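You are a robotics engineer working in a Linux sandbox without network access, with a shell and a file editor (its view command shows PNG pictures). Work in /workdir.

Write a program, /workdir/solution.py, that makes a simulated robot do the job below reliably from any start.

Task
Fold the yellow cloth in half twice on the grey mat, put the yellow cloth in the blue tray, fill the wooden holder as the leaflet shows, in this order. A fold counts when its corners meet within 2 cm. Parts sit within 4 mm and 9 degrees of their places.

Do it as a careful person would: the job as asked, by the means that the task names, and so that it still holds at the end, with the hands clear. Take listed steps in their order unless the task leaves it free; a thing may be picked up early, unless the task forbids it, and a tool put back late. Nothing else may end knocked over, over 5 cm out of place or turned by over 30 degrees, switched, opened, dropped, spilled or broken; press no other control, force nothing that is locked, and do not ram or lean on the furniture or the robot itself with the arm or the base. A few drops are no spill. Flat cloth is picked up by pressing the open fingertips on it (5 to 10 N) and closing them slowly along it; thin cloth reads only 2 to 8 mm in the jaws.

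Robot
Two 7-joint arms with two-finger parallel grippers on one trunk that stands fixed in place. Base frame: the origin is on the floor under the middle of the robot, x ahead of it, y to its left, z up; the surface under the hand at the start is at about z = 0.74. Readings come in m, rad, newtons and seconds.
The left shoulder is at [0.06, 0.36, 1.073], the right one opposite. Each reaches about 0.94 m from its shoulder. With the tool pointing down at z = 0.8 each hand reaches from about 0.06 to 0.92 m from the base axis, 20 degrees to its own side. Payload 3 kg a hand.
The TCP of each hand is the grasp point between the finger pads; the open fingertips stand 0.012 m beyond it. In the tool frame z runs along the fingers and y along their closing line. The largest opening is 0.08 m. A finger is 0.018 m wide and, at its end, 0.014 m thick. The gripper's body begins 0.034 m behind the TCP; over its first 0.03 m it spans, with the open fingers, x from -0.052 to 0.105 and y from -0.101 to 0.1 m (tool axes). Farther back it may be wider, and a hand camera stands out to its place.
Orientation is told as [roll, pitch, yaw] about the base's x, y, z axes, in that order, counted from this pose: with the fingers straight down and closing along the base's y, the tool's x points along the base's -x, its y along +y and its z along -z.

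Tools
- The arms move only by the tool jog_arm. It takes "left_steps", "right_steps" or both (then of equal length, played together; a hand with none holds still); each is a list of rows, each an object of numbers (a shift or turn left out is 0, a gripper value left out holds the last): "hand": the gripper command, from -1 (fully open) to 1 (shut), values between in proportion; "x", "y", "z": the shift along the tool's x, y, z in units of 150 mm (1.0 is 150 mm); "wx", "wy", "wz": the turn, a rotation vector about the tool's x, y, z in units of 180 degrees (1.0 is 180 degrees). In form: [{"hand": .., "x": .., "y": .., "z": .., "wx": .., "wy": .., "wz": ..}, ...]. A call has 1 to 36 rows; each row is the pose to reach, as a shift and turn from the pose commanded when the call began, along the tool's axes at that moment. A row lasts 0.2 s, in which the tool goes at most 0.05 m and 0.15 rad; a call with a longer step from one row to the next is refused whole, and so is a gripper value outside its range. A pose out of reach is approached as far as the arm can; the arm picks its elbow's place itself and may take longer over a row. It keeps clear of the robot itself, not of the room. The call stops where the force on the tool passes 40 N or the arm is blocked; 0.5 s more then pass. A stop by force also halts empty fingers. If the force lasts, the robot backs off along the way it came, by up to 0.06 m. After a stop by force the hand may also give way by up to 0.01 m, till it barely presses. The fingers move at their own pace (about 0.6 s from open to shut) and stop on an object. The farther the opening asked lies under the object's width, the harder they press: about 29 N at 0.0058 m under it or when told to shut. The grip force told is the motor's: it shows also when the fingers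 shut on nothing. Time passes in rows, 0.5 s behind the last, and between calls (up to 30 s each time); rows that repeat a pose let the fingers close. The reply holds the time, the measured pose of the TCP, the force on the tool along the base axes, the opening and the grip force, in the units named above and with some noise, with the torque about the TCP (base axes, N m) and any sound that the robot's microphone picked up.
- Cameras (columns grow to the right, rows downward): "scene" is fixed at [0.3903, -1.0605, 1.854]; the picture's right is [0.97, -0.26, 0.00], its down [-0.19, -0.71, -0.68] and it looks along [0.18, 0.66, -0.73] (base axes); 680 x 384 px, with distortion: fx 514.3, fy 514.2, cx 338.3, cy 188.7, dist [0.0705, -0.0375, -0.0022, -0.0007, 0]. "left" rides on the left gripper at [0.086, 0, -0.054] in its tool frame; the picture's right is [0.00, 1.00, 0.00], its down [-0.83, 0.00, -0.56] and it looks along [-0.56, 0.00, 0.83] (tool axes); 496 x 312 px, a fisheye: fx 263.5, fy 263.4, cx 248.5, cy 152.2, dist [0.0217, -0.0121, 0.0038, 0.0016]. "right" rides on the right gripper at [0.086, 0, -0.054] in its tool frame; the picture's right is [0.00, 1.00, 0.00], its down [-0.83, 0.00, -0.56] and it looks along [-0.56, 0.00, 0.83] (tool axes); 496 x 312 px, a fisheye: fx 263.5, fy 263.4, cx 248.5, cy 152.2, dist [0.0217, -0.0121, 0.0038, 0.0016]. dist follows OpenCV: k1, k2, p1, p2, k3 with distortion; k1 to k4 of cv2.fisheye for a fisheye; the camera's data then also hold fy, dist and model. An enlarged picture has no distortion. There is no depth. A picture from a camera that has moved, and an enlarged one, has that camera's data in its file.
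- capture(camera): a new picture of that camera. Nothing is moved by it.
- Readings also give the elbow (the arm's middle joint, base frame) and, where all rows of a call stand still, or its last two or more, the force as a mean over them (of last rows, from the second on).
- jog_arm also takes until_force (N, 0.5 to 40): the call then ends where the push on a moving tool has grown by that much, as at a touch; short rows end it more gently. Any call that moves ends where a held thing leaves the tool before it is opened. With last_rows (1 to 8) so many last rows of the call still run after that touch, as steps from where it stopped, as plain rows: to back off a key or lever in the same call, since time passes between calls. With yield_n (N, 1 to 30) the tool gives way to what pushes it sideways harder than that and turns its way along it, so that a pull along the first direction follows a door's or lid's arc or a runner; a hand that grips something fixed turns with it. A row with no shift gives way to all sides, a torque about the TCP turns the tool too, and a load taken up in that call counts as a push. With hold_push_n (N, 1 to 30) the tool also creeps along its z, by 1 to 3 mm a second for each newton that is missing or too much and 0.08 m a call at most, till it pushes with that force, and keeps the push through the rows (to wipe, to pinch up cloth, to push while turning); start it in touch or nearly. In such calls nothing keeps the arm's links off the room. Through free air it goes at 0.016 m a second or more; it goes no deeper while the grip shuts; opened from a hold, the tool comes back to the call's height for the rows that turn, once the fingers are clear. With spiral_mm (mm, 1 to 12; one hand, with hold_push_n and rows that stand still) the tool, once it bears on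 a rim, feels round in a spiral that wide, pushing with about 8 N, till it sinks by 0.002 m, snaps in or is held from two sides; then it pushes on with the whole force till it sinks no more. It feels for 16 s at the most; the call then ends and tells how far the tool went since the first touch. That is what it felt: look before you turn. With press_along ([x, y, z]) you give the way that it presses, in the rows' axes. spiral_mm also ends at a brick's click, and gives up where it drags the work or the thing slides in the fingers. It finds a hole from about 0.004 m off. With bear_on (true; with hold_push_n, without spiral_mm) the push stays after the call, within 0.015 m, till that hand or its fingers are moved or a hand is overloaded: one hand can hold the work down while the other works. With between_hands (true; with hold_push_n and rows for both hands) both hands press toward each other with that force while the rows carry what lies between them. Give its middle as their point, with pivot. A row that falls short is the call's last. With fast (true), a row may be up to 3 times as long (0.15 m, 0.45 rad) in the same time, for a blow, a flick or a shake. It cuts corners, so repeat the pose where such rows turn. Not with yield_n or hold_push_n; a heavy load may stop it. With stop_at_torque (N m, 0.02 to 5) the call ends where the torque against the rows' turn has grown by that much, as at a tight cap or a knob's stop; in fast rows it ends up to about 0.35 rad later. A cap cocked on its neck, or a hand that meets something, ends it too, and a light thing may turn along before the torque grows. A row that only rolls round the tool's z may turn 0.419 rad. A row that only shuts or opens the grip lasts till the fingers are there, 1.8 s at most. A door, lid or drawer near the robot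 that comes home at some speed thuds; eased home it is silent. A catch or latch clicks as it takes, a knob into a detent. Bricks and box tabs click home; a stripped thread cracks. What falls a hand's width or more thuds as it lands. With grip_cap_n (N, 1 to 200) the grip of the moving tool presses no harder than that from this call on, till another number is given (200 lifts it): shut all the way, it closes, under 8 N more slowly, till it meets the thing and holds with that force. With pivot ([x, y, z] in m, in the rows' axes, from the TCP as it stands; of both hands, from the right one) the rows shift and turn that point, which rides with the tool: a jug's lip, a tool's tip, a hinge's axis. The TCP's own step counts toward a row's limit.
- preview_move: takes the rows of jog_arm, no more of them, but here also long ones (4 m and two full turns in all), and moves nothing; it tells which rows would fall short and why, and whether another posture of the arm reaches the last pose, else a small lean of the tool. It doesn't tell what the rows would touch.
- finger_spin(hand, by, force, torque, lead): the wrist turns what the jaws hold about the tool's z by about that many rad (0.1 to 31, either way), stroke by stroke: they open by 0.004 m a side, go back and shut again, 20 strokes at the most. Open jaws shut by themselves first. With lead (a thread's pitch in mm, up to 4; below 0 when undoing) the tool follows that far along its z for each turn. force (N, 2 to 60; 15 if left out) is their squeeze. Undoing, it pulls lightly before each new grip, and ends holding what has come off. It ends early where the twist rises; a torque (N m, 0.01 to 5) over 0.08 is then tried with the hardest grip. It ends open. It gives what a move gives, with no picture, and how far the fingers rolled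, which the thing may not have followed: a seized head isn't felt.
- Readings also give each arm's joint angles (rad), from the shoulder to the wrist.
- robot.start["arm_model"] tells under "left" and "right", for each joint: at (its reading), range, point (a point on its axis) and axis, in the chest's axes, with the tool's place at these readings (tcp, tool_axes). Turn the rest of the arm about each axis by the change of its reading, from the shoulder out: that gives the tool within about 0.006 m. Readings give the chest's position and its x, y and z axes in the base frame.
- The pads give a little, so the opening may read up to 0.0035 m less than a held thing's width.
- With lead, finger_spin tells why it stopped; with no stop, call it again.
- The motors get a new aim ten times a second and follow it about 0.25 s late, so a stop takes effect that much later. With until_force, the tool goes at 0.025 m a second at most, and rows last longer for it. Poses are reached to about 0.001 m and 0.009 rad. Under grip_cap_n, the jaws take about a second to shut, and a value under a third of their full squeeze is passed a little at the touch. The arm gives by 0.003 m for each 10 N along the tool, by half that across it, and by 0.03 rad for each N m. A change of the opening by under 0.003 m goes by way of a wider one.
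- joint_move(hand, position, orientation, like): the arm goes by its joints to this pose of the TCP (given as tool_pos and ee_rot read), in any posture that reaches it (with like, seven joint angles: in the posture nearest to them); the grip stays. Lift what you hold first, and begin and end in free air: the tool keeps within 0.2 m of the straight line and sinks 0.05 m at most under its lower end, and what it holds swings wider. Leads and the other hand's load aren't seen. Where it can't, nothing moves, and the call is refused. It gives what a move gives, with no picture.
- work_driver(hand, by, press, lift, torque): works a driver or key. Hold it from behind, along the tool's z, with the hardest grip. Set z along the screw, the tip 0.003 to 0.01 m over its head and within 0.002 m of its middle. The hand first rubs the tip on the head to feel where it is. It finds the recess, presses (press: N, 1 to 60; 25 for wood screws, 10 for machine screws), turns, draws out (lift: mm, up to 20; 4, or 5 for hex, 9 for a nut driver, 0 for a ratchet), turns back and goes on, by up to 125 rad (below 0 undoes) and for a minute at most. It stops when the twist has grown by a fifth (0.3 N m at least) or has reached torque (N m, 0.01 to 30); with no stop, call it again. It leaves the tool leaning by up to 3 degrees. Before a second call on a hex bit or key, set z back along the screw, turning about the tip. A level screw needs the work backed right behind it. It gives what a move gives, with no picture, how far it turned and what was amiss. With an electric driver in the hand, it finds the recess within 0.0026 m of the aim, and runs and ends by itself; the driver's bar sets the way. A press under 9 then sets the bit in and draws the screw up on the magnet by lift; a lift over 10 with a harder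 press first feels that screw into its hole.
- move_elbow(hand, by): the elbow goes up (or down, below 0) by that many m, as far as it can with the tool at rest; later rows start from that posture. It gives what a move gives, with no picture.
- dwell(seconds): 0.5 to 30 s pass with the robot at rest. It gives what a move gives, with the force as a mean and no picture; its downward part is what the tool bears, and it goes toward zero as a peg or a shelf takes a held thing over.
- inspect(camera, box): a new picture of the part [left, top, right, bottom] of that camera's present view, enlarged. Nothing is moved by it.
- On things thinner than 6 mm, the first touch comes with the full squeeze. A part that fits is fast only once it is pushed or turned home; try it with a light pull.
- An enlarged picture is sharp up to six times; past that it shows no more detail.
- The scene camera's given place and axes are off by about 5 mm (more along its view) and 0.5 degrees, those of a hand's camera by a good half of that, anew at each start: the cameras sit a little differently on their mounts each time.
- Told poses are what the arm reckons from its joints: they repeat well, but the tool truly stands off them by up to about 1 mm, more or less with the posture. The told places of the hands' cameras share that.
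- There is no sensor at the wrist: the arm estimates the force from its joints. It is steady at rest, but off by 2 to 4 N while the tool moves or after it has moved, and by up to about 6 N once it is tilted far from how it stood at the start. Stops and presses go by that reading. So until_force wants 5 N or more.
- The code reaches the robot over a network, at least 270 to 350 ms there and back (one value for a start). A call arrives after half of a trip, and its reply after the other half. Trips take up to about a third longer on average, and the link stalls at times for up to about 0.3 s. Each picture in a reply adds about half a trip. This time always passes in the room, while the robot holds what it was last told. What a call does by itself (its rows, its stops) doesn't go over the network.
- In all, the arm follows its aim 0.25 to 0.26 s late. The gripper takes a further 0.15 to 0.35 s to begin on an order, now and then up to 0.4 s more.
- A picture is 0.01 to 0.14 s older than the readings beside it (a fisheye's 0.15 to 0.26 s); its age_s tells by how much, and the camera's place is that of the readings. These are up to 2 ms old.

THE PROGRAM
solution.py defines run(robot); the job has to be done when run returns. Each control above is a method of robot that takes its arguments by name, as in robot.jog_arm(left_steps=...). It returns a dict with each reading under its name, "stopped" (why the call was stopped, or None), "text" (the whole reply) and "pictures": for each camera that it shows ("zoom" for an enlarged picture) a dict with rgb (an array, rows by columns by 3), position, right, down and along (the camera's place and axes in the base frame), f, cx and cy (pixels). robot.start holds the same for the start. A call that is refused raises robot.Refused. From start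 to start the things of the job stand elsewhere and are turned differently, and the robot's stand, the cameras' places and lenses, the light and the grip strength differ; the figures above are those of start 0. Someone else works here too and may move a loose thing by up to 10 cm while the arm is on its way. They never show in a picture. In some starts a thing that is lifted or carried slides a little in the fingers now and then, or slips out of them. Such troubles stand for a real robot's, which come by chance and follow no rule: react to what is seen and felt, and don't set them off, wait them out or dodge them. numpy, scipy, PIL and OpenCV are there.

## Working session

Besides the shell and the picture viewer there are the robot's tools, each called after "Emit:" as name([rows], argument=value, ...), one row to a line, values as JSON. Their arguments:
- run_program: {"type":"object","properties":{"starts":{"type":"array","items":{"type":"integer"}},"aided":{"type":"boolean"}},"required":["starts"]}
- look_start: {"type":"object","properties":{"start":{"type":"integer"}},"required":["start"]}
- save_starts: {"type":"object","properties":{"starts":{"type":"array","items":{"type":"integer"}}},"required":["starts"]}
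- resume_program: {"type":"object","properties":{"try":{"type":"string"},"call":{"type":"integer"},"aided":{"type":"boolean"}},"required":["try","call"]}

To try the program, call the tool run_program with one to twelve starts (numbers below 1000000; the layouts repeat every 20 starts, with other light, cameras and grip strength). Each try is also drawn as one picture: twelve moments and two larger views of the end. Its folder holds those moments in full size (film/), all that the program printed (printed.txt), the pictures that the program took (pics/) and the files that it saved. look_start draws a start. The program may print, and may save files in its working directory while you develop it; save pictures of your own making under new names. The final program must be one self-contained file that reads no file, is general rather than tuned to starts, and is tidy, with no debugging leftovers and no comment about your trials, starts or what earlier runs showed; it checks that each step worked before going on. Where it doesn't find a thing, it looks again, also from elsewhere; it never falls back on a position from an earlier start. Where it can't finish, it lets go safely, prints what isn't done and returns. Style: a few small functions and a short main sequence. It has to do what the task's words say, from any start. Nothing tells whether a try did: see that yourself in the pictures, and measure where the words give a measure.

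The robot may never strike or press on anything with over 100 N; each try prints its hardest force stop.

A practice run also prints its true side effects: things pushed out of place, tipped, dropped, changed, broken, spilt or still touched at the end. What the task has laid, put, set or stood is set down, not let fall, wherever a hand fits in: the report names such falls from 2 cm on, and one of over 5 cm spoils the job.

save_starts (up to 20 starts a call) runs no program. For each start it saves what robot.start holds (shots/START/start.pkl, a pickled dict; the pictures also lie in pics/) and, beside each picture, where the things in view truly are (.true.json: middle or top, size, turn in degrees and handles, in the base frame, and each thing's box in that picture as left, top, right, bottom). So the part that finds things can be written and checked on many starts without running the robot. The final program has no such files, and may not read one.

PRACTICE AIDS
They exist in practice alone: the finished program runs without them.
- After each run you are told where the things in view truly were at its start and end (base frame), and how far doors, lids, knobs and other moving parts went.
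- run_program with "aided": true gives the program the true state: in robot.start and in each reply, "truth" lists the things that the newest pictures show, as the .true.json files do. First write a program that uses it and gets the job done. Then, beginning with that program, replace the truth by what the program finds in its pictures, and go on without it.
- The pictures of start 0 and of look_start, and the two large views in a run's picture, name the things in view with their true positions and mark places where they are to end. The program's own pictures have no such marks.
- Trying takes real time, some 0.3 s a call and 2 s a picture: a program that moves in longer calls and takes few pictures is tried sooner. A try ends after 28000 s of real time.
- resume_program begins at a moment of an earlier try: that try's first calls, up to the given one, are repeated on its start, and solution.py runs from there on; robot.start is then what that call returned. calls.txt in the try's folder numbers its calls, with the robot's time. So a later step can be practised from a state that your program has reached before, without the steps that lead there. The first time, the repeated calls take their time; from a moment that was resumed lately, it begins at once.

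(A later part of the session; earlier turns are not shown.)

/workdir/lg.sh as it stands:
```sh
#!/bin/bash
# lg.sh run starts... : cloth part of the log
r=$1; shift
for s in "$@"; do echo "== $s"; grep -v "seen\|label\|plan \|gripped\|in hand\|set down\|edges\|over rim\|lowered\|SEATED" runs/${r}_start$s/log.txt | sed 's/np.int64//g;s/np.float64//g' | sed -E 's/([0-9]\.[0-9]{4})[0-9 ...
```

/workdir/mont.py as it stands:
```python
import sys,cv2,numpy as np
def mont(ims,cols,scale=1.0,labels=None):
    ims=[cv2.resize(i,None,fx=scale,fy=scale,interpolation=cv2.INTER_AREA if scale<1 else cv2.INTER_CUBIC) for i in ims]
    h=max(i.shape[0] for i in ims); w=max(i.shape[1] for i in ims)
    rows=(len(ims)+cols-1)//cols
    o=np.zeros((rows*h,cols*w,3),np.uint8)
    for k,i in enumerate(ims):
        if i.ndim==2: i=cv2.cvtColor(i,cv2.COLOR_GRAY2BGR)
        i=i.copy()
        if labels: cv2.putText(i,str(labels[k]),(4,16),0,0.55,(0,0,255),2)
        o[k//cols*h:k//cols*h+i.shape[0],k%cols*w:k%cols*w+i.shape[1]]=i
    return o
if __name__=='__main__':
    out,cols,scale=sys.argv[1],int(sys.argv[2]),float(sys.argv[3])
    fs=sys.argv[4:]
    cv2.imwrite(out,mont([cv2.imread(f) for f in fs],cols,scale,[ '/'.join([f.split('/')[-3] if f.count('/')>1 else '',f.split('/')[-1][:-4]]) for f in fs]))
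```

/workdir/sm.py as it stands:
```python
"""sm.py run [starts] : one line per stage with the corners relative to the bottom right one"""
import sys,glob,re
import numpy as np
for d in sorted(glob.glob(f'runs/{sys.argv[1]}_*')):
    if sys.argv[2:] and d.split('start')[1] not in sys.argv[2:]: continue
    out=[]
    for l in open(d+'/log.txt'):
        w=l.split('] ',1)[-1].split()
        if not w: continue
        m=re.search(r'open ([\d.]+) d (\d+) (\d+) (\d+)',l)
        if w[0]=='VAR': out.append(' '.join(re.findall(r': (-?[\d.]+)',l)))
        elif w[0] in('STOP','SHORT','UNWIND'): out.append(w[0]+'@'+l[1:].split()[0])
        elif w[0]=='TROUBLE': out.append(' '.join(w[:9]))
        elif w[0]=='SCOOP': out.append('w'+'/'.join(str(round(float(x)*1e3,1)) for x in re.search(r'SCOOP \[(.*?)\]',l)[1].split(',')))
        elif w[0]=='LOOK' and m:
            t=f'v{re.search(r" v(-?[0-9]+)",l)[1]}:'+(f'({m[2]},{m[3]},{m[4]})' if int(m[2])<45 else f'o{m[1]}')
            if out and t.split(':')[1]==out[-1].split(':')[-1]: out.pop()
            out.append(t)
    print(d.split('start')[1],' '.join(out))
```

Emit:
run_program(starts=[2140,2141,2143,2144,2145,2148,2149,2150,2152,2153,2156,2159], aided=true)

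```text
start 2140: the program ran to its end; ended at 362 s after 163 calls; force stops 0; side effects: none; picture: runs/035_start2140/film.png
truly, at the start (base frame, m): yellow cloth middle [0.63, 0.098, 0.755], its own corners [[0.652, 0.12, 0.741], [0.682, 0.06, 0.741], [0.52, 0.056, 0.741], [0.588, 0.225, 0.743]], 27% lying open; grey mat top [0.78, 0.045, 0.74], turned -90.0 degrees; cloth tray top [0.591, 0.393, 0.744], turned -106.0 degrees; finger cot jar middle [0.632, -0.468, 0.769], turned -78.0 degrees; cleaner bottle middle [0.516, -0.148, 0.79], turned -97.0 degrees; oil bottle middle [0.49, -0.287, 0.787], turned -133.0 degrees; dusting brush middle [0.547, -0.328, 0.787], turned -91.0 degrees; deburring stone middle [0.575, -0.149, 0.777], turned -40.0 degrees; blue tray middle [0.591, 0.393, 0.754], turned -106.0 degrees; wooden holder middle [0.705, -0.285, 0.754], turned -90.0 degrees
truly, at the end (base frame, m): yellow cloth middle [0.588, 0.397, 0.75], its own corners [[0.534, 0.482, 0.746], [0.553, 0.483, 0.745], [0.558, 0.485, 0.758], [0.525, 0.475, 0.745]], 27% lying open; grey mat top [0.78, 0.045, 0.74], turned -90.0 degrees; cloth tray top [0.591, 0.393, 0.744], turned -106.0 degrees; finger cot jar middle [0.632, -0.468, 0.769], turned -78.0 degrees; cleaner bottle middle [0.57, -0.244, 0.79], turned -96.0 degrees; oil bottle middle [0.49, -0.287, 0.787], turned -133.0 degrees; dusting brush middle [0.547, -0.328, 0.787], turned -91.0 degrees; deburring stone middle [0.502, -0.184, 0.777], turned 60.0 degrees; blue tray middle [0.591, 0.393, 0.754], turned -106.0 degrees; wooden holder middle [0.705, -0.285, 0.754], turned -90.0 degrees

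start 2141: the program ran to its end; ended at 369 s after 154 calls; force stops 0; side effects: none; picture: runs/035_start2141/film.png
truly, at the start (base frame, m): yellow cloth middle [0.671, 0.027, 0.755], its own corners [[0.684, 0.049, 0.741], [0.73, -0.003, 0.741], [0.573, -0.042, 0.741], [0.593, 0.153, 0.741]], 33% lying open; grey mat top [0.83, 0.045, 0.74], turned -90.0 degrees; cloth tray top [0.809, 0.371, 0.744], turned -60.0 degrees; finger cot jar middle [0.766, -0.073, 0.769], turned 50.0 degrees; cleaner bottle middle [0.55, -0.288, 0.79], turned 106.0 degrees; oil bottle middle [0.519, -0.123, 0.787], turned -96.0 degrees; dusting brush middle [0.633, -0.369, 0.787], turned -100.0 degrees; deburring stone middle [0.546, -0.211, 0.777], turned -104.0 degrees; wooden holder middle [0.755, -0.285, 0.754], turned -90.0 degrees
truly, at the end (base frame, m): yellow cloth middle [0.811, 0.379, 0.75], its own corners [[0.825, 0.48, 0.75], [0.842, 0.468, 0.746], [0.846, 0.468, 0.76], [0.816, 0.48, 0.745]], 28% lying open; grey mat top [0.83, 0.045, 0.74], turned -90.0 degrees; cloth tray top [0.809, 0.371, 0.744], turned -60.0 degrees; finger cot jar middle [0.766, -0.476, 0.769], turned 49.0 degrees; cleaner bottle middle [0.55, -0.288, 0.79], turned 106.0 degrees; oil bottle middle [0.627, -0.195, 0.787], turned -97.0 degrees; dusting brush middle [0.633, -0.369, 0.787], turned -100.0 degrees; deburring stone middle [0.546, -0.211, 0.777], turned -104.0 degrees; blue tray middle [0.809, 0.371, 0.754], turned -60.0 degrees; wooden holder middle [0.755, -0.285, 0.754], turned -90.0 degrees; leaflet middle [0.969, -0.244, 0.873], turned -76.0 degrees

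start 2143: the program ran to its end; ended at 117 s after 56 calls; force stops 0; side effects: none; picture: runs/035_start2143/film.png
truly, at the start (base frame, m): yellow cloth middle [0.722, 0.027, 0.757], its own corners [[0.718, 0.045, 0.741], [0.781, 0.016, 0.741], [0.678, -0.082, 0.741], [0.595, 0.093, 0.742]], 31% lying open; grey mat top [0.88, 0.045, 0.74], turned -90.0 degrees; cloth tray top [0.845, 0.363, 0.744], turned -110.0 degrees; finger cot jar middle [0.654, -0.267, 0.769], turned 81.0 degrees; cleaner bottle middle [0.592, -0.069, 0.79], turned -98.0 degrees; oil bottle middle [0.709, -0.173, 0.787], turned 44.0 degrees; dusting brush middle [0.686, -0.36, 0.787], turned -86.0 degrees; deburring stone middle [0.594, -0.198, 0.777], turned -65.0 degrees; blue tray middle [0.845, 0.363, 0.754], turned -110.0 degrees; wooden holder middle [0.805, -0.285, 0.754], turned -90.0 degrees
truly, at the end (base frame, m): yellow cloth middle [0.722, 0.027, 0.757], its own corners [[0.718, 0.045, 0.741], [0.781, 0.016, 0.741], [0.678, -0.082, 0.741], [0.595, 0.093, 0.742]], 31% lying open; grey mat top [0.88, 0.045, 0.74], turned -90.0 degrees; cloth tray top [0.845, 0.363, 0.744], turned -110.0 degrees; finger cot jar middle [0.654, -0.267, 0.769], turned 81.0 degrees; cleaner bottle middle [0.635, -0.438, 0.79], turned -97.0 degrees; oil bottle middle [0.727, -0.459, 0.787], turned 43.0 degrees; dusting brush middle [0.686, -0.36, 0.787], turned -86.0 degrees; deburring stone middle [0.594, -0.198, 0.777], turned -65.0 degrees; wooden holder middle [0.805, -0.285, 0.754], turned -90.0 degrees; leaflet middle [1.056, -0.201, 0.873], turned -75.0 degrees
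Not done: a hand did not get to where it was sent

start 2144: the program ran to its end; ended at 92 s after 45 calls; force stops 0; side effects: none; picture: runs/035_start2144/film.png
truly, at the start (base frame, m): yellow cloth middle [0.791, 0.09, 0.76], its own corners [[0.798, 0.121, 0.743], [0.859, 0.069, 0.741], [0.714, 0.002, 0.741], [0.701, 0.204, 0.741]], 32% lying open; grey mat top [0.93, 0.095, 0.74], turned -90.0 degrees; cloth tray top [0.787, 0.4, 0.744], turned -93.0 degrees; finger cot jar middle [0.867, -0.399, 0.769], turned -125.0 degrees; cleaner bottle middle [0.632, -0.199, 0.79], turned -25.0 degrees; oil bottle middle [0.695, -0.168, 0.787], turned 44.0 degrees; dusting brush middle [0.741, -0.327, 0.787], turned -81.0 degrees; deburring stone middle [0.787, -0.079, 0.777], turned -64.0 degrees; blue tray middle [0.787, 0.4, 0.754], turned -93.0 degrees
truly, at the end (base frame, m): yellow cloth middle [0.791, 0.092, 0.758], its own corners [[0.799, 0.122, 0.743], [0.859, 0.069, 0.741], [0.736, 0.019, 0.741], [0.701, 0.204, 0.741]], 31% lying open; grey mat top [0.93, 0.095, 0.74], turned -90.0 degrees; cloth tray top [0.787, 0.4, 0.744], turned -93.0 degrees; finger cot jar middle [0.867, -0.399, 0.769], turned -125.0 degrees; cleaner bottle middle [0.632, -0.199, 0.79], turned -25.0 degrees; oil bottle middle [0.695, -0.168, 0.787], turned 44.0 degrees; dusting brush middle [0.741, -0.327, 0.787], turned -81.0 degrees; deburring stone middle [0.725, -0.252, 0.777], turned 89.0 degrees; wooden holder middle [0.855, -0.235, 0.754], turned -90.0 degrees; blue tray middle [0.787, 0.4, 0.754], turned -93.0 degrees; leaflet middle [1.09, -0.119, 0.873], turned -88.0 degrees
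Not done: the cloth is not in the fingers

start 2145: the program ran to its end; ended at 385 s after 175 calls; force stops 0; side effects: none; picture: runs/035_start2145/film.png
truly, at the start (base frame, m): yellow cloth middle [0.725, 0.081, 0.757], its own corners [[0.713, 0.114, 0.745], [0.777, 0.083, 0.741], [0.685, -0.024, 0.741], [0.592, 0.135, 0.742]], 30% lying open; grey mat top [0.83, 0.045, 0.74], turned -90.0 degrees; cloth tray top [0.794, 0.265, 0.744], turned -90.0 degrees; finger cot jar middle [0.604, -0.414, 0.769], turned -152.0 degrees; cleaner bottle middle [0.625, -0.064, 0.79], turned 98.0 degrees; oil bottle middle [0.596, -0.239, 0.787], turned 154.0 degrees; dusting brush middle [0.55, -0.321, 0.787], turned -109.0 degrees; deburring stone middle [0.652, -0.243, 0.777], turned -70.0 degrees; blue tray middle [0.794, 0.265, 0.754], turned -90.0 degrees; wooden holder middle [0.755, -0.285, 0.754], turned -90.0 degrees
truly, at the end (base frame, m): yellow cloth middle [0.801, 0.262, 0.753], its own corners [[0.721, 0.2, 0.75], [0.736, 0.197, 0.747], [0.745, 0.193, 0.745], [0.721, 0.212, 0.761]], 25% lying open; grey mat top [0.83, 0.045, 0.74], turned -90.0 degrees; cloth tray top [0.794, 0.265, 0.744], turned -90.0 degrees; finger cot jar middle [0.604, -0.414, 0.769], turned -152.0 degrees; cleaner bottle middle [0.697, -0.463, 0.79], turned 98.0 degrees; oil bottle middle [0.627, -0.324, 0.787], turned 154.0 degrees; dusting brush middle [0.55, -0.321, 0.787], turned -109.0 degrees; deburring stone middle [0.796, -0.453, 0.777], turned -90.0 degrees; blue tray middle [0.794, 0.265, 0.754], turned -90.0 degrees; wooden holder middle [0.755, -0.285, 0.754], turned -90.0 degrees

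start 2148: the program ran to its end; ended at 182 s after 89 calls; force stops 0; side effects: none; picture: runs/035_start2148/film.png
truly, at the start (base frame, m): yellow cloth middle [0.729, 0.059, 0.759], its own corners [[0.727, 0.076, 0.741], [0.78, 0.031, 0.741], [0.643, -0.009, 0.741], [0.636, 0.174, 0.742]], 32% lying open; grey mat top [0.88, -0.005, 0.74], turned -90.0 degrees; cloth tray top [0.856, 0.309, 0.744], turned -110.0 degrees; finger cot jar middle [0.745, -0.555, 0.769], turned 74.0 degrees; cleaner bottle middle [0.795, -0.193, 0.79], turned -109.0 degrees; oil bottle middle [0.703, -0.251, 0.787], turned -80.0 degrees; dusting brush middle [0.63, -0.351, 0.787], turned -70.0 degrees; deburring stone middle [0.635, -0.225, 0.777], turned -59.0 degrees
truly, at the end (base frame, m): yellow cloth middle [0.626, 0.045, 0.735], its own corners [[0.509, 0.191, 0.688], [0.518, -0.091, 0.687], [0.769, -0.104, 0.745], [0.756, 0.177, 0.75]], 83% lying open; grey mat top [0.88, -0.005, 0.74], turned -90.0 degrees; cloth tray top [0.856, 0.309, 0.744], turned -110.0 degrees; finger cot jar middle [0.745, -0.555, 0.769], turned 74.0 degrees; cleaner bottle middle [0.669, -0.436, 0.79], turned -109.0 degrees; oil bottle middle [0.703, -0.251, 0.787], turned -80.0 degrees; dusting brush middle [0.63, -0.351, 0.787], turned -70.0 degrees; deburring stone middle [0.635, -0.225, 0.777], turned -59.0 degrees; blue tray middle [0.856, 0.309, 0.754], turned -110.0 degrees; wooden holder middle [0.805, -0.335, 0.754], turned -90.0 degrees
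Not done: the cloth's hem does not lie straight at the table's edge

start 2149: the program ran to its end; ended at 363 s after 158 calls; force stops 0; side effects: none; picture: runs/035_start2149/film.png
truly, at the start (base frame, m): yellow cloth middle [0.693, -0.011, 0.757], its own corners [[0.691, 0.01, 0.741], [0.748, -0.035, 0.741], [0.619, -0.102, 0.741], [0.586, 0.082, 0.741]], 30% lying open; grey mat top [0.88, -0.005, 0.74], turned -90.0 degrees; cloth tray top [0.846, 0.258, 0.744], turned -127.0 degrees; finger cot jar middle [0.668, -0.166, 0.769], turned 146.0 degrees; cleaner bottle middle [0.66, -0.432, 0.79], turned 107.0 degrees; oil bottle middle [0.577, -0.156, 0.787], turned -97.0 degrees; dusting brush middle [0.647, -0.345, 0.787], turned -59.0 degrees; deburring stone middle [0.67, -0.302, 0.777], turned -38.0 degrees; blue tray middle [0.846, 0.258, 0.754], turned -127.0 degrees
truly, at the end (base frame, m): yellow cloth middle [0.838, 0.28, 0.756], its own corners [[0.805, 0.373, 0.745], [0.811, 0.367, 0.747], [0.816, 0.372, 0.752], [0.772, 0.332, 0.753]], 24% lying open; grey mat top [0.88, -0.005, 0.74], turned -90.0 degrees; cloth tray top [0.846, 0.258, 0.744], turned -127.0 degrees; finger cot jar middle [0.723, -0.516, 0.769], turned 146.0 degrees; cleaner bottle middle [0.66, -0.432, 0.79], turned 107.0 degrees; oil bottle middle [0.584, -0.286, 0.787], turned -98.0 degrees; dusting brush middle [0.647, -0.345, 0.787], turned -59.0 degrees; deburring stone middle [0.67, -0.302, 0.777], turned -38.0 degrees; blue tray middle [0.846, 0.258, 0.754], turned -127.0 degrees; wooden holder middle [0.805, -0.335, 0.754], turned -90.0 degrees

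start 2150: the program ran to its end; ended at 89 s after 46 calls; force stops 1, the hardest at 42 N; side effects: none; picture: runs/035_start2150/film.png
truly, at the start (base frame, m): yellow cloth middle [0.545, 0.014, 0.757], its own corners [[0.543, 0.034, 0.741], [0.598, 0.002, 0.741], [0.456, -0.066, 0.741], [0.435, 0.106, 0.741]], 31% lying open; grey mat top [0.73, 0.045, 0.74], turned -90.0 degrees; cloth tray top [0.653, 0.371, 0.744], turned -89.0 degrees; finger cot jar middle [0.489, -0.409, 0.769], turned -170.0 degrees; cleaner bottle middle [0.465, -0.264, 0.79], turned -43.0 degrees; oil bottle middle [0.421, -0.466, 0.787], turned 9.0 degrees; dusting brush middle [0.538, -0.342, 0.787], turned -114.0 degrees; deburring stone middle [0.567, -0.164, 0.777], turned -81.0 degrees; wooden holder middle [0.655, -0.285, 0.754], turned -90.0 degrees; blue tray middle [0.653, 0.371, 0.754], turned -89.0 degrees
truly, at the end (base frame, m): yellow cloth middle [0.545, 0.014, 0.757], its own corners [[0.543, 0.034, 0.741], [0.598, 0.002, 0.741], [0.456, -0.066, 0.741], [0.435, 0.106, 0.741]], 31% lying open; grey mat top [0.73, 0.045, 0.74], turned -90.0 degrees; cloth tray top [0.653, 0.371, 0.744], turned -89.0 degrees; finger cot jar middle [0.489, -0.409, 0.769], turned -170.0 degrees; cleaner bottle middle [0.465, -0.264, 0.79], turned -43.0 degrees; oil bottle middle [0.421, -0.466, 0.787], turned 9.0 degrees; dusting brush middle [0.538, -0.342, 0.787], turned -114.0 degrees; deburring stone middle [0.53, -0.2, 0.777], turned 90.0 degrees; wooden holder middle [0.655, -0.285, 0.754], turned -90.0 degrees; leaflet middle [0.913, -0.302, 0.873], turned -98.0 degrees; blue tray middle [0.653, 0.371, 0.754], turned -89.0 degrees
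Not done: a hand did not get to where it was sent

start 2152: the program ran to its end; ended at 389 s after 172 calls; force stops 0; side effects: none; picture: runs/035_start2152/film.png
truly, at the start (base frame, m): yellow cloth middle [0.711, 0.052, 0.759], its own corners [[0.722, 0.07, 0.743], [0.762, 0.008, 0.741], [0.62, -0.003, 0.741], [0.635, 0.169, 0.742]], 27% lying open; grey mat top [0.83, -0.005, 0.74], turned -90.0 degrees; cloth tray top [0.773, 0.286, 0.744], turned -117.0 degrees; finger cot jar middle [0.751, -0.512, 0.769], turned -23.0 degrees; cleaner bottle middle [0.692, -0.118, 0.79], turned -15.0 degrees; oil bottle middle [0.53, -0.118, 0.787], turned -54.0 degrees; dusting brush middle [0.63, -0.419, 0.787], turned -73.0 degrees; deburring stone middle [0.709, -0.173, 0.777], turned -43.0 degrees; wooden holder middle [0.755, -0.335, 0.754], turned -90.0 degrees; blue tray middle [0.773, 0.286, 0.754], turned -117.0 degrees
truly, at the end (base frame, m): yellow cloth middle [0.776, 0.291, 0.755], its own corners [[0.735, 0.378, 0.745], [0.744, 0.372, 0.747], [0.757, 0.378, 0.756], [0.712, 0.368, 0.748]], 24% lying open; grey mat top [0.83, -0.005, 0.74], turned -90.0 degrees; cloth tray top [0.773, 0.286, 0.744], turned -117.0 degrees; finger cot jar middle [0.751, -0.512, 0.769], turned -23.0 degrees; cleaner bottle middle [0.616, -0.275, 0.79], turned -17.0 degrees; oil bottle middle [0.567, -0.356, 0.787], turned -55.0 degrees; dusting brush middle [0.63, -0.419, 0.787], turned -73.0 degrees; deburring stone middle [0.647, -0.505, 0.777], turned -120.0 degrees; blue tray middle [0.773, 0.286, 0.754], turned -117.0 degrees; wooden holder middle [0.755, -0.335, 0.754], turned -90.0 degrees

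start 2153: the program ran to its end; ended at 252 s after 114 calls; force stops 0; side effects: none; picture: runs/035_start2153/film.png
truly, at the start (base frame, m): yellow cloth middle [0.697, 0.046, 0.755], its own corners [[0.72, 0.073, 0.741], [0.754, 0.01, 0.741], [0.593, -0.029, 0.741], [0.623, 0.179, 0.741]], 35% lying open; grey mat top [0.88, 0.045, 0.74], turned -90.0 degrees; cloth tray top [0.738, 0.367, 0.744], turned -68.0 degrees; finger cot jar middle [0.614, -0.264, 0.769], turned 45.0 degrees; cleaner bottle middle [0.683, -0.125, 0.79], turned 150.0 degrees; oil bottle middle [0.623, -0.446, 0.787], turned 80.0 degrees; dusting brush middle [0.69, -0.34, 0.787], turned -122.0 degrees; deburring stone middle [0.694, -0.272, 0.777], turned -91.0 degrees; blue tray middle [0.738, 0.367, 0.754], turned -68.0 degrees
truly, at the end (base frame, m): yellow cloth middle [0.619, 0.067, 0.734], its own corners [[0.741, 0.228, 0.748], [0.723, -0.015, 0.749], [0.519, -0.095, 0.699], [0.527, 0.184, 0.676]], 81% lying open; grey mat top [0.88, 0.045, 0.74], turned -90.0 degrees; finger cot jar middle [0.614, -0.264, 0.769], turned 45.0 degrees; cleaner bottle middle [0.714, -0.454, 0.79], turned 150.0 degrees; oil bottle middle [0.623, -0.446, 0.787], turned 80.0 degrees; dusting brush middle [0.69, -0.34, 0.787], turned -122.0 degrees; deburring stone middle [0.694, -0.272, 0.777], turned -91.0 degrees; blue tray middle [0.738, 0.367, 0.754], turned -68.0 degrees; wooden holder middle [0.805, -0.285, 0.754], turned -90.0 degrees
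Not done: the cloth's hem does not lie straight at the table's edge

start 2156: the program ran to its end; ended at 100 s after 47 calls; force stops 0; side effects: wiping cloth is still touched; picture: runs/035_start2156/film.png
truly, at the start (base frame, m): yellow cloth middle [0.607, -0.014, 0.756], its own corners [[0.604, 0.008, 0.741], [0.661, -0.028, 0.741], [0.534, -0.109, 0.741], [0.497, 0.073, 0.742]], 29% lying open; grey mat top [0.78, -0.005, 0.74], turned -90.0 degrees; cloth tray top [0.63, 0.327, 0.744], turned -78.0 degrees; finger cot jar middle [0.653, -0.475, 0.769], turned 14.0 degrees; cleaner bottle middle [0.552, -0.192, 0.79], turned -171.0 degrees; oil bottle middle [0.464, -0.518, 0.787], turned 0.0 degrees; dusting brush middle [0.614, -0.318, 0.787], turned -117.0 degrees; deburring stone middle [0.51, -0.255, 0.777], turned -47.0 degrees; blue tray middle [0.63, 0.327, 0.754], turned -78.0 degrees; wooden holder middle [0.705, -0.335, 0.754], turned -90.0 degrees
truly, at the end (base frame, m): yellow cloth middle [0.586, 0.01, 0.76], its own corners [[0.601, 0.009, 0.741], [0.661, -0.028, 0.741], [0.476, -0.053, 0.741], [0.498, 0.07, 0.782]], 24% lying open; grey mat top [0.78, -0.005, 0.74], turned -90.0 degrees; cloth tray top [0.63, 0.327, 0.744], turned -78.0 degrees; finger cot jar middle [0.653, -0.475, 0.769], turned 14.0 degrees; cleaner bottle middle [0.538, -0.369, 0.79], turned -171.0 degrees; oil bottle middle [0.464, -0.518, 0.787], turned 0.0 degrees; dusting brush middle [0.614, -0.318, 0.787], turned -117.0 degrees; deburring stone middle [0.51, -0.255, 0.777], turned -47.0 degrees; blue tray middle [0.63, 0.327, 0.754], turned -78.0 degrees; wooden holder middle [0.705, -0.335, 0.754], turned -90.0 degrees
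Not done: the cloth is not where it was

start 2159: the program ran to its end; ended at 328 s after 143 calls; force stops 0; side effects: none; picture: runs/035_start2159/film.png
truly, at the start (base frame, m): yellow cloth middle [0.671, 0.134, 0.756], its own corners [[0.673, 0.147, 0.741], [0.726, 0.101, 0.741], [0.581, 0.062, 0.741], [0.579, 0.25, 0.742]], 31% lying open; grey mat top [0.83, 0.095, 0.74], turned -90.0 degrees; cloth tray top [0.609, 0.399, 0.744], turned -90.0 degrees; finger cot jar middle [0.673, 0.001, 0.769], turned 28.0 degrees; cleaner bottle middle [0.599, -0.38, 0.79], turned 5.0 degrees; oil bottle middle [0.605, -0.175, 0.787], turned -165.0 degrees; dusting brush middle [0.632, -0.301, 0.787], turned -110.0 degrees; deburring stone middle [0.619, -0.227, 0.777], turned -85.0 degrees; wooden holder middle [0.755, -0.235, 0.754], turned -90.0 degrees; blue tray middle [0.609, 0.399, 0.754], turned -90.0 degrees; leaflet middle [0.956, -0.285, 0.873], turned -97.0 degrees
truly, at the end (base frame, m): yellow cloth middle [0.612, 0.407, 0.75], its own corners [[0.681, 0.481, 0.745], [0.679, 0.472, 0.747], [0.686, 0.469, 0.757], [0.661, 0.495, 0.751]], 28% lying open; grey mat top [0.83, 0.095, 0.74], turned -90.0 degrees; cloth tray top [0.609, 0.399, 0.744], turned -90.0 degrees; finger cot jar middle [0.699, -0.414, 0.769], turned 28.0 degrees; cleaner bottle middle [0.599, -0.38, 0.79], turned 5.0 degrees; oil bottle middle [0.605, -0.175, 0.787], turned -165.0 degrees; dusting brush middle [0.632, -0.301, 0.787], turned -110.0 degrees; deburring stone middle [0.619, -0.227, 0.777], turned -85.0 degrees; blue tray middle [0.609, 0.399, 0.754], turned -90.0 degrees; wooden holder middle [0.755, -0.235, 0.754], turned -90.0 degrees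; leaflet middle [0.956, -0.285, 0.873], turned -97.0 degrees
```

```bash
cd /workdir; python3 sm.py 035
```

```text
2140 0.005 0.02 1 v14:o0.27 v23:o0.98 w1.9/1.9 v33:(6,13,289) w2.4 v39:(4,6,16) w4.1 v47:(11,14,37)
2141 0.005 0.02 1 v14:o0.33 v19:o0.8 w2.1/1.8 v27:(11,13,291) w3.0 v33:(8,10,17) w4.2 v40:(11,15,36) v41:(10,15,36)
2143 0.005 0.02 1 v14:o0.31 SHORT@116 TROUBLE a hand did not get to where it
2144 0.005 0.02 1 v11:o0.32 TROUBLE the cloth is not in the fingers
2145 0.005 0.02 0 v17:o0.3 v22:o0.9 w1.7/1.7 v34:(5,12,287) w2.5 v40:(9,10,18) w5.1 v47:(11,16,34) v48:(10,16,35)
2148 0.005 0.02 1 v11:o0.32 v17:o0.91 TROUBLE the cloth's hem does not lie straight at
2149 0.005 0.02 1 v14:o0.3 SHORT@118 v19:o0.83 w1.9/2.0 v29:(4,13,290) w2.6 v35:(6,8,15) w5.3 v42:(8,8,58) v43:(9,9,59)
2150 0.005 0.02 1 v15:o0.31 STOP@88 TROUBLE a hand did not get to where it
2152 0.005 0.02 1 v17:o0.27 v22:o0.87 w2.0/2.0 v32:(7,13,293) w2.4 v38:(6,7,14) w5.1 v45:(10,17,48) v46:(11,17,47)
2153 0.005 0.02 1 v11:o0.35 v16:o0.86 v22:o0.94 TROUBLE the cloth's hem does not lie straight at
2156 0.005 0.02 1 v11:o0.29 TROUBLE the cloth is not where it was
2159 0.005 0.02 1 v11:o0.31 v16:o0.98 w1.9/1.9 v26:(8,13,295) w2.7 v32:(7,8,13) w4.6 v39:(10,14,38) v40:(9,13,37)
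```

```bash
cd /workdir; for s in 2140 2145 2149 2152 2159; do W=140 ./lg.sh 035 $s | grep -v "LAG\|joints" | tail -9 | sed "1s/^/== $s\n/"; done
```

```text
== 2140
[295 v40] slid [ 7.  2.  7. -1.] | 421,-50,5 434,-53,5 435,-57,1 428,-52,7 top 18 open 0.27 d 6 6 16
[304 v41] slid [ 0. -0.  2. -0.] | 418,-50,5 430,-54,4 431,-57,1 422,-50,7 top 16 open 0.27 d 4 4 15
[316 v42] SCOOP [0.0041] | 432,-48,37 432,-51,22 427,-54,14 439,-46,39 top 39 open 0.25 d 8 10 29
[320 v43] lifted | 529,-49,208 532,-52,193 511,-52,184 538,-46,209 top 209 open 0.1 d 10 16 37
[335 v44] laid [0.534 0.432] | 549,478,35 556,480,19 569,481,26 539,471,33 top 41 open 0.24 d 12 15 32
[337 v45] opened | 536,480,19 552,482,8 560,483,20 529,473,21 top 28 open 0.27 d 10 14 33
[348 v46] LOOK [0.154 0.17 ] 0.0236 | 534,482,6 553,483,5 558,484,18 525,475,5 top 26 open 0.27 d 11 14 37
[356 v46] pat 0.7612
[361 v47] LOOK [0.154 0.17 ] 0.0237 | 534,482,6 553,483,5 558,485,18 525,475,5 top 26 open 0.27 d 11 14 37
== 2145
[318 v41] slid [6. 5. 4. 2.] | 470,-150,7 482,-151,3 487,-157,1 479,-146,16 top 21 open 0.27 d 8 13 20
[327 v42] slid [4. 0. 1. 0.] | 469,-153,7 480,-153,3 486,-160,1 475,-148,16 top 19 open 0.27 d 9 12 22
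[339 v43] SCOOP [0.0051] | 483,-152,36 485,-152,21 485,-158,10 497,-144,40 top 40 open 0.25 d 13 15 35
[344 v44] lifted | 584,-151,209 583,-152,193 557,-152,184 596,-139,207 top 209 open 0.1 d 16 17 47
[358 v45] laid [0.73  0.247] | 746,198,38 741,198,20 744,193,6 758,208,39 top 40 open 0.22 d 15 16 39
[360 v46] opened | 721,199,13 735,198,6 744,193,5 728,208,29 top 36 open 0.24 d 10 16 33
[371 v47] LOOK [0.136 0.172] 0.0211 | 720,200,11 735,198,7 745,193,5 722,212,22 top 36 open 0.25 d 11 16 34
[379 v47] pat 0.7613
[384 v48] LOOK [0.136 0.172] 0.0211 | 721,200,10 736,197,7 745,193,5 721,212,21 top 36 open 0.25 d 10 16 35
== 2149
[297 v36] slid [ 6. 12.  7.  2.] | 521,-145,7 525,-144,3 524,-152,1 526,-146,15 top 30 open 0.26 d 6 8 15
[306 v37] slid [3. 2. 1. 2.] | 518,-150,6 523,-146,3 522,-154,1 522,-151,15 top 30 open 0.26 d 7 8 14
[318 v38] SCOOP [0.0053] | 531,-149,35 533,-145,28 527,-152,23 537,-149,37 top 39 open 0.24 d 6 8 17
[323 v39] lifted | 628,-150,206 627,-146,198 614,-151,195 634,-151,206 top 208 open 0.1 d 6 9 23
[336 v40] laid [0.806 0.313] | 842,344,34 843,338,28 852,347,28 800,321,20 top 48 open 0.22 d 9 12 59
[339 v41] opened | 829,358,29 831,352,24 838,358,24 785,335,12 top 45 open 0.23 d 8 9 59
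[349 v42] LOOK [0.174 0.147] 0.0181 | 807,372,22 811,366,19 816,370,24 772,333,16 top 44 open 0.24 d 8 8 58
[357 v42] pat 0.7615
[363 v43] LOOK [0.12  0.174] 0.0151 | 805,373,5 811,367,7 816,372,12 772,332,13 top 44 open 0.24 d 9 9 59
== 2152
[322 v39] slid [ 4.  4.  6. -0.] | 476,-134,5 482,-132,4 484,-137,1 469,-124,11 top 18 open 0.28 d 6 6 22
[330 v40] slid [-1. -2.  1. -2.] | 472,-136,5 479,-134,4 480,-139,1 465,-126,11 top 16 open 0.27 d 6 7 22
[343 v41] SCOOP [0.0051] | 477,-134,29 480,-131,21 477,-136,15 488,-122,45 top 45 open 0.25 d 8 9 35
[347 v42] lifted | 573,-136,202 575,-133,194 568,-137,187 585,-123,214 top 214 open 0.1 d 9 11 35
[361 v43] laid [0.723 0.332] | 747,372,30 752,367,26 768,372,29 722,357,30 top 52 open 0.21 d 8 17 48
[364 v44] opened | 735,377,14 744,371,13 758,378,20 717,367,23 top 52 open 0.23 d 11 17 43
[374 v45] LOOK [0.153 0.169] 0.0199 | 735,377,5 744,372,7 757,378,16 711,367,8 top 52 open 0.24 d 10 17 48
[382 v45] pat 0.7614
[388 v46] LOOK [0.154 0.17 ] 0.02 | 735,378,5 744,372,7 757,378,16 712,368,8 top 52 open 0.24 d 11 17 47
== 2159
[263 v33] slid [ 4.  4.  9. -3.] | 473,-22,4 480,-17,3 480,-26,1 474,-15,11 top 34 open 0.27 d 9 9 16
[271 v34] slid [-2.  0. -0.  0.] | 466,-22,3 472,-17,2 472,-26,0 465,-14,11 top 34 open 0.26 d 8 8 18
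[284 v35] SCOOP [0.0046] | 481,-22,35 481,-16,27 474,-23,20 488,-12,41 top 41 open 0.24 d 10 12 28
[288 v36] lifted | 570,-22,204 571,-17,197 559,-21,193 584,-13,209 top 209 open 0.1 d 9 13 31
[300 v37] laid [0.628 0.47 ] | 679,463,36 676,459,30 685,446,35 657,481,27 top 38 open 0.25 d 8 17 46
[302 v38] opened | 680,477,21 677,470,18 686,463,26 652,492,14 top 32 open 0.27 d 8 14 46
[311 v39] LOOK [0.156 0.177] 0.0242 | 681,481,5 678,472,7 686,469,18 661,496,10 top 28 open 0.28 d 10 14 38
[320 v39] pat 0.7613
[327 v40] LOOK [0.155 0.176] 0.0242 | 681,481,5 679,472,7 686,469,17 661,495,11 top 28 open 0.28 d 9 13 37
```

```bash
cd /workdir; for s in 2143 2144 2148 2150 2153 2156; do W=330 ./lg.sh 035 $s | tail -4 | sed "1s/^/== $s\n/"; done; W=130 ./lg.sh 035 2148 2153 | grep "slid\|LOOK"; grep -B1 SHORT runs/035_start2149/log.txt | cut -c1-330
```

```text
== 2143
[110 v14] LOOK [0.224 0.191] 0.0273 | 718,45,1 781,16,1 678,-82,1 595,93,2 top 61 open 0.31 d 69 132 201
[114 v14] LAG [[0.014, 0.043, -0.084, -17.012, 0.145, -0.073]] ['right hand out of reach, approached as far as the arm can: row 12 (row 12: the arm would meet the other arm; short by 0.01 m and 0.052 rad)'] {'right': array([ 0.6781, -0.0685,  0.822 ,  1.3803,  0.    ,  0.    ,  0.08  ])} [[0.035, 0.543, 0.394, 1.792, -0.264, 0.8
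[116 v14] SHORT [[0.014, 0.044, -0.084, -17.126, 0.036, -0.109]]
[116 v14] TROUBLE a hand did not get to where it was sent
== 2144
[77 v11] LOOK [0.177 0.195] 0.0216 | 798,121,3 859,69,1 714,2,1 701,204,1 top 60 open 0.32 d 80 128 208
[86 v12] touch 0.7542 [0.8, 0.4, 3.2] [0.066, 1.302, 0.773, 1.086, -0.885, 1.035, -1.698]
[91 v12] PINCH right 0.0 | 799,122,3 859,69,1 736,19,1 701,204,1 top 57 open 0.31 d 80 121 208
[91 v12] TROUBLE the cloth is not in the fingers
== 2148
[161 v21] slid [10.  1.  5.  2.] | 513,191,-40 512,-94,-30 787,-99,5 770,181,10 top 14 open 0.9 d 262 277 401
[170 v23] slid [ 5. -1. 10.  1.] | 510,189,-46 519,-93,-41 780,-99,5 760,181,10 top 14 open 0.87 d 256 265 398
[180 v25] slid [8. 0. 9. 0.] | 510,191,-52 517,-91,-53 769,-104,5 756,177,10 top 14 open 0.83 d 254 259 397
[180 v25] TROUBLE the cloth's hem does not lie straight at the table's edge
== 2150
[78 v14] edge felt 0.3795
[85 v15] LOOK [0.224 0.183] 0.0268 | 543,34,1 598,2,1 456,-66,1 435,106,1 top 56 open 0.31 d 64 130 193
[88 v15] STOP stopped in row 10 (right hand): the force on the tool passed its limit at 42 N (the readings are from after the stop) (hand on the other arm); the commanded pose is now the measured one
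[88 v15] TROUBLE a hand did not get to where it was sent
== 2153
[231 v26] slid [8. 1. 5. 2.] | 755,227,8 734,-16,8 521,-93,-32 525,188,-50 top 12 open 0.85 d 230 240 398
[240 v28] slid [9. 1. 5. 1.] | 748,228,8 729,-16,8 519,-93,-37 524,186,-58 top 12 open 0.83 d 228 237 397
[249 v30] slid [7. 2. 5. 0.] | 741,228,8 723,-15,9 520,-95,-41 527,184,-64 top 12 open 0.81 d 224 230 394
[249 v30] TROUBLE the cloth's hem does not lie straight at the table's edge
== 2156
[75 v11] LOOK [0.22  0.184] 0.0254 | 604,8,1 661,-28,1 534,-109,1 497,73,2 top 53 open 0.29 d 67 125 193
[87 v12] touch 0.7544 [-0.1, -0.8, 2.9] [0.375, 0.585, 0.178, 2.224, -0.283, 0.326, -1.651]
[92 v12] PINCH left 0.0026 | 604,8,1 661,-28,1 534,-109,1 520,42,26 top 52 open 0.27 d 67 94 159
[98 v13] TROUBLE the cloth is not where it was
[21 v6] LOOK [0.217 0.195] 0.0279 | 727,76,1 780,31,1 643,-9,1 636,174,2 top 61 open 0.32 d 70 120 203
[57 v10] LOOK [0.217 0.196] 0.0281 | 727,76,1 780,31,1 643,-9,1 636,174,2 top 61 open 0.32 d 70 120 203
[72 v11] LOOK [0.218 0.196] 0.028 | 727,76,1 780,31,1 643,-9,1 636,174,2 top 61 open 0.32 d 70 120 203
[135 v16] LOOK [0.303 0.296] 0.0789 | 577,186,1 592,-103,11 881,-97,10 824,172,11 top 16 open 0.91 d 248 275 415
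[137 v17] LOOK [0.286 0.297] 0.0713 | 577,186,1 592,-103,11 881,-97,10 824,172,11 top 16 open 0.91 d 248 275 415
[152 v19] slid [ 7.  1. 11.  4.] | 510,193,-30 513,-92,-21 798,-94,5 775,185,10 top 14 open 0.9 d 268 280 408
[161 v21] slid [10.  1.  5.  2.] | 513,191,-40 512,-94,-30 787,-99,5 770,181,10 top 14 open 0.9 d 262 277 401
[170 v23] slid [ 5. -1. 10.  1.] | 510,189,-46 519,-93,-41 780,-99,5 760,181,10 top 14 open 0.87 d 256 265 398
[180 v25] slid [8. 0. 9. 0.] | 510,191,-52 517,-91,-53 769,-104,5 756,177,10 top 14 open 0.83 d 254 259 397
[24 v6] LOOK [0.211 0.218] 0.0295 | 720,73,1 754,10,1 593,-29,1 623,179,1 top 52 open 0.35 d 72 144 214
[62 v10] LOOK [0.211 0.218] 0.0294 | 720,73,1 754,10,1 593,-29,1 623,179,1 top 52 open 0.35 d 72 144 214
[78 v11] LOOK [0.212 0.218] 0.0295 | 720,73,1 754,10,1 593,-29,1 623,179,1 top 52 open 0.35 d 72 144 214
[142 v16] LOOK [0.276 0.303] 0.0752 | 572,188,1 644,-58,1 827,-74,34 822,196,12 top 40 open 0.86 d 187 250 367
[200 v21] LOOK [0.295 0.303] 0.0824 | 867,194,25 861,-29,9 622,-111,1 601,173,7 top 25 open 0.94 d 224 253 392
[203 v22] LOOK [0.278 0.301] 0.0718 | 867,194,25 861,-29,9 622,-111,1 601,173,7 top 25 open 0.94 d 224 253 392
[222 v24] slid [8. 3. 7. 3.] | 763,228,8 740,-15,8 522,-91,-26 522,190,-44 top 12 open 0.88 d 233 244 401
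[231 v26] slid [8. 1. 5. 2.] | 755,227,8 734,-16,8 521,-93,-32 525,188,-50 top 12 open 0.85 d 230 240 398
[240 v28] slid [9. 1. 5. 1.] | 748,228,8 729,-16,8 519,-93,-37 524,186,-58 top 12 open 0.83 d 228 237 397
[249 v30] slid [7. 2. 5. 0.] | 741,228,8 723,-15,9 520,-95,-41 527,184,-64 top 12 open 0.81 d 224 230 394
[116 v15] LAG [[-0.0, -0.0, 0.02, 0.215, -7.163, 2.202]] ['right hand out of reach, approached as far as the arm can: row 1 (row 1: the arm would meet the other arm; short by 0.009 m and 0.07 rad)'] {'right': array([  0.6303,  -0.0628,   0.7736, 161.4373,  -7.0426,   4.1583,   0.    ])} [[0.033, 0.852, 0.457, 1.789, -0.552, 0.61
[118 v15] SHORT [[-0.0, -0.0, 0.02, 0.216, -7.2, 2.094]]
```

```bash
cd /workdir; python3 lv.py 4 035/2148:16,17,18 035/2144:11,12 035/2156:13 035/2140:42,43 035/2152:41,42,43,45
```

```text
(no output)
```

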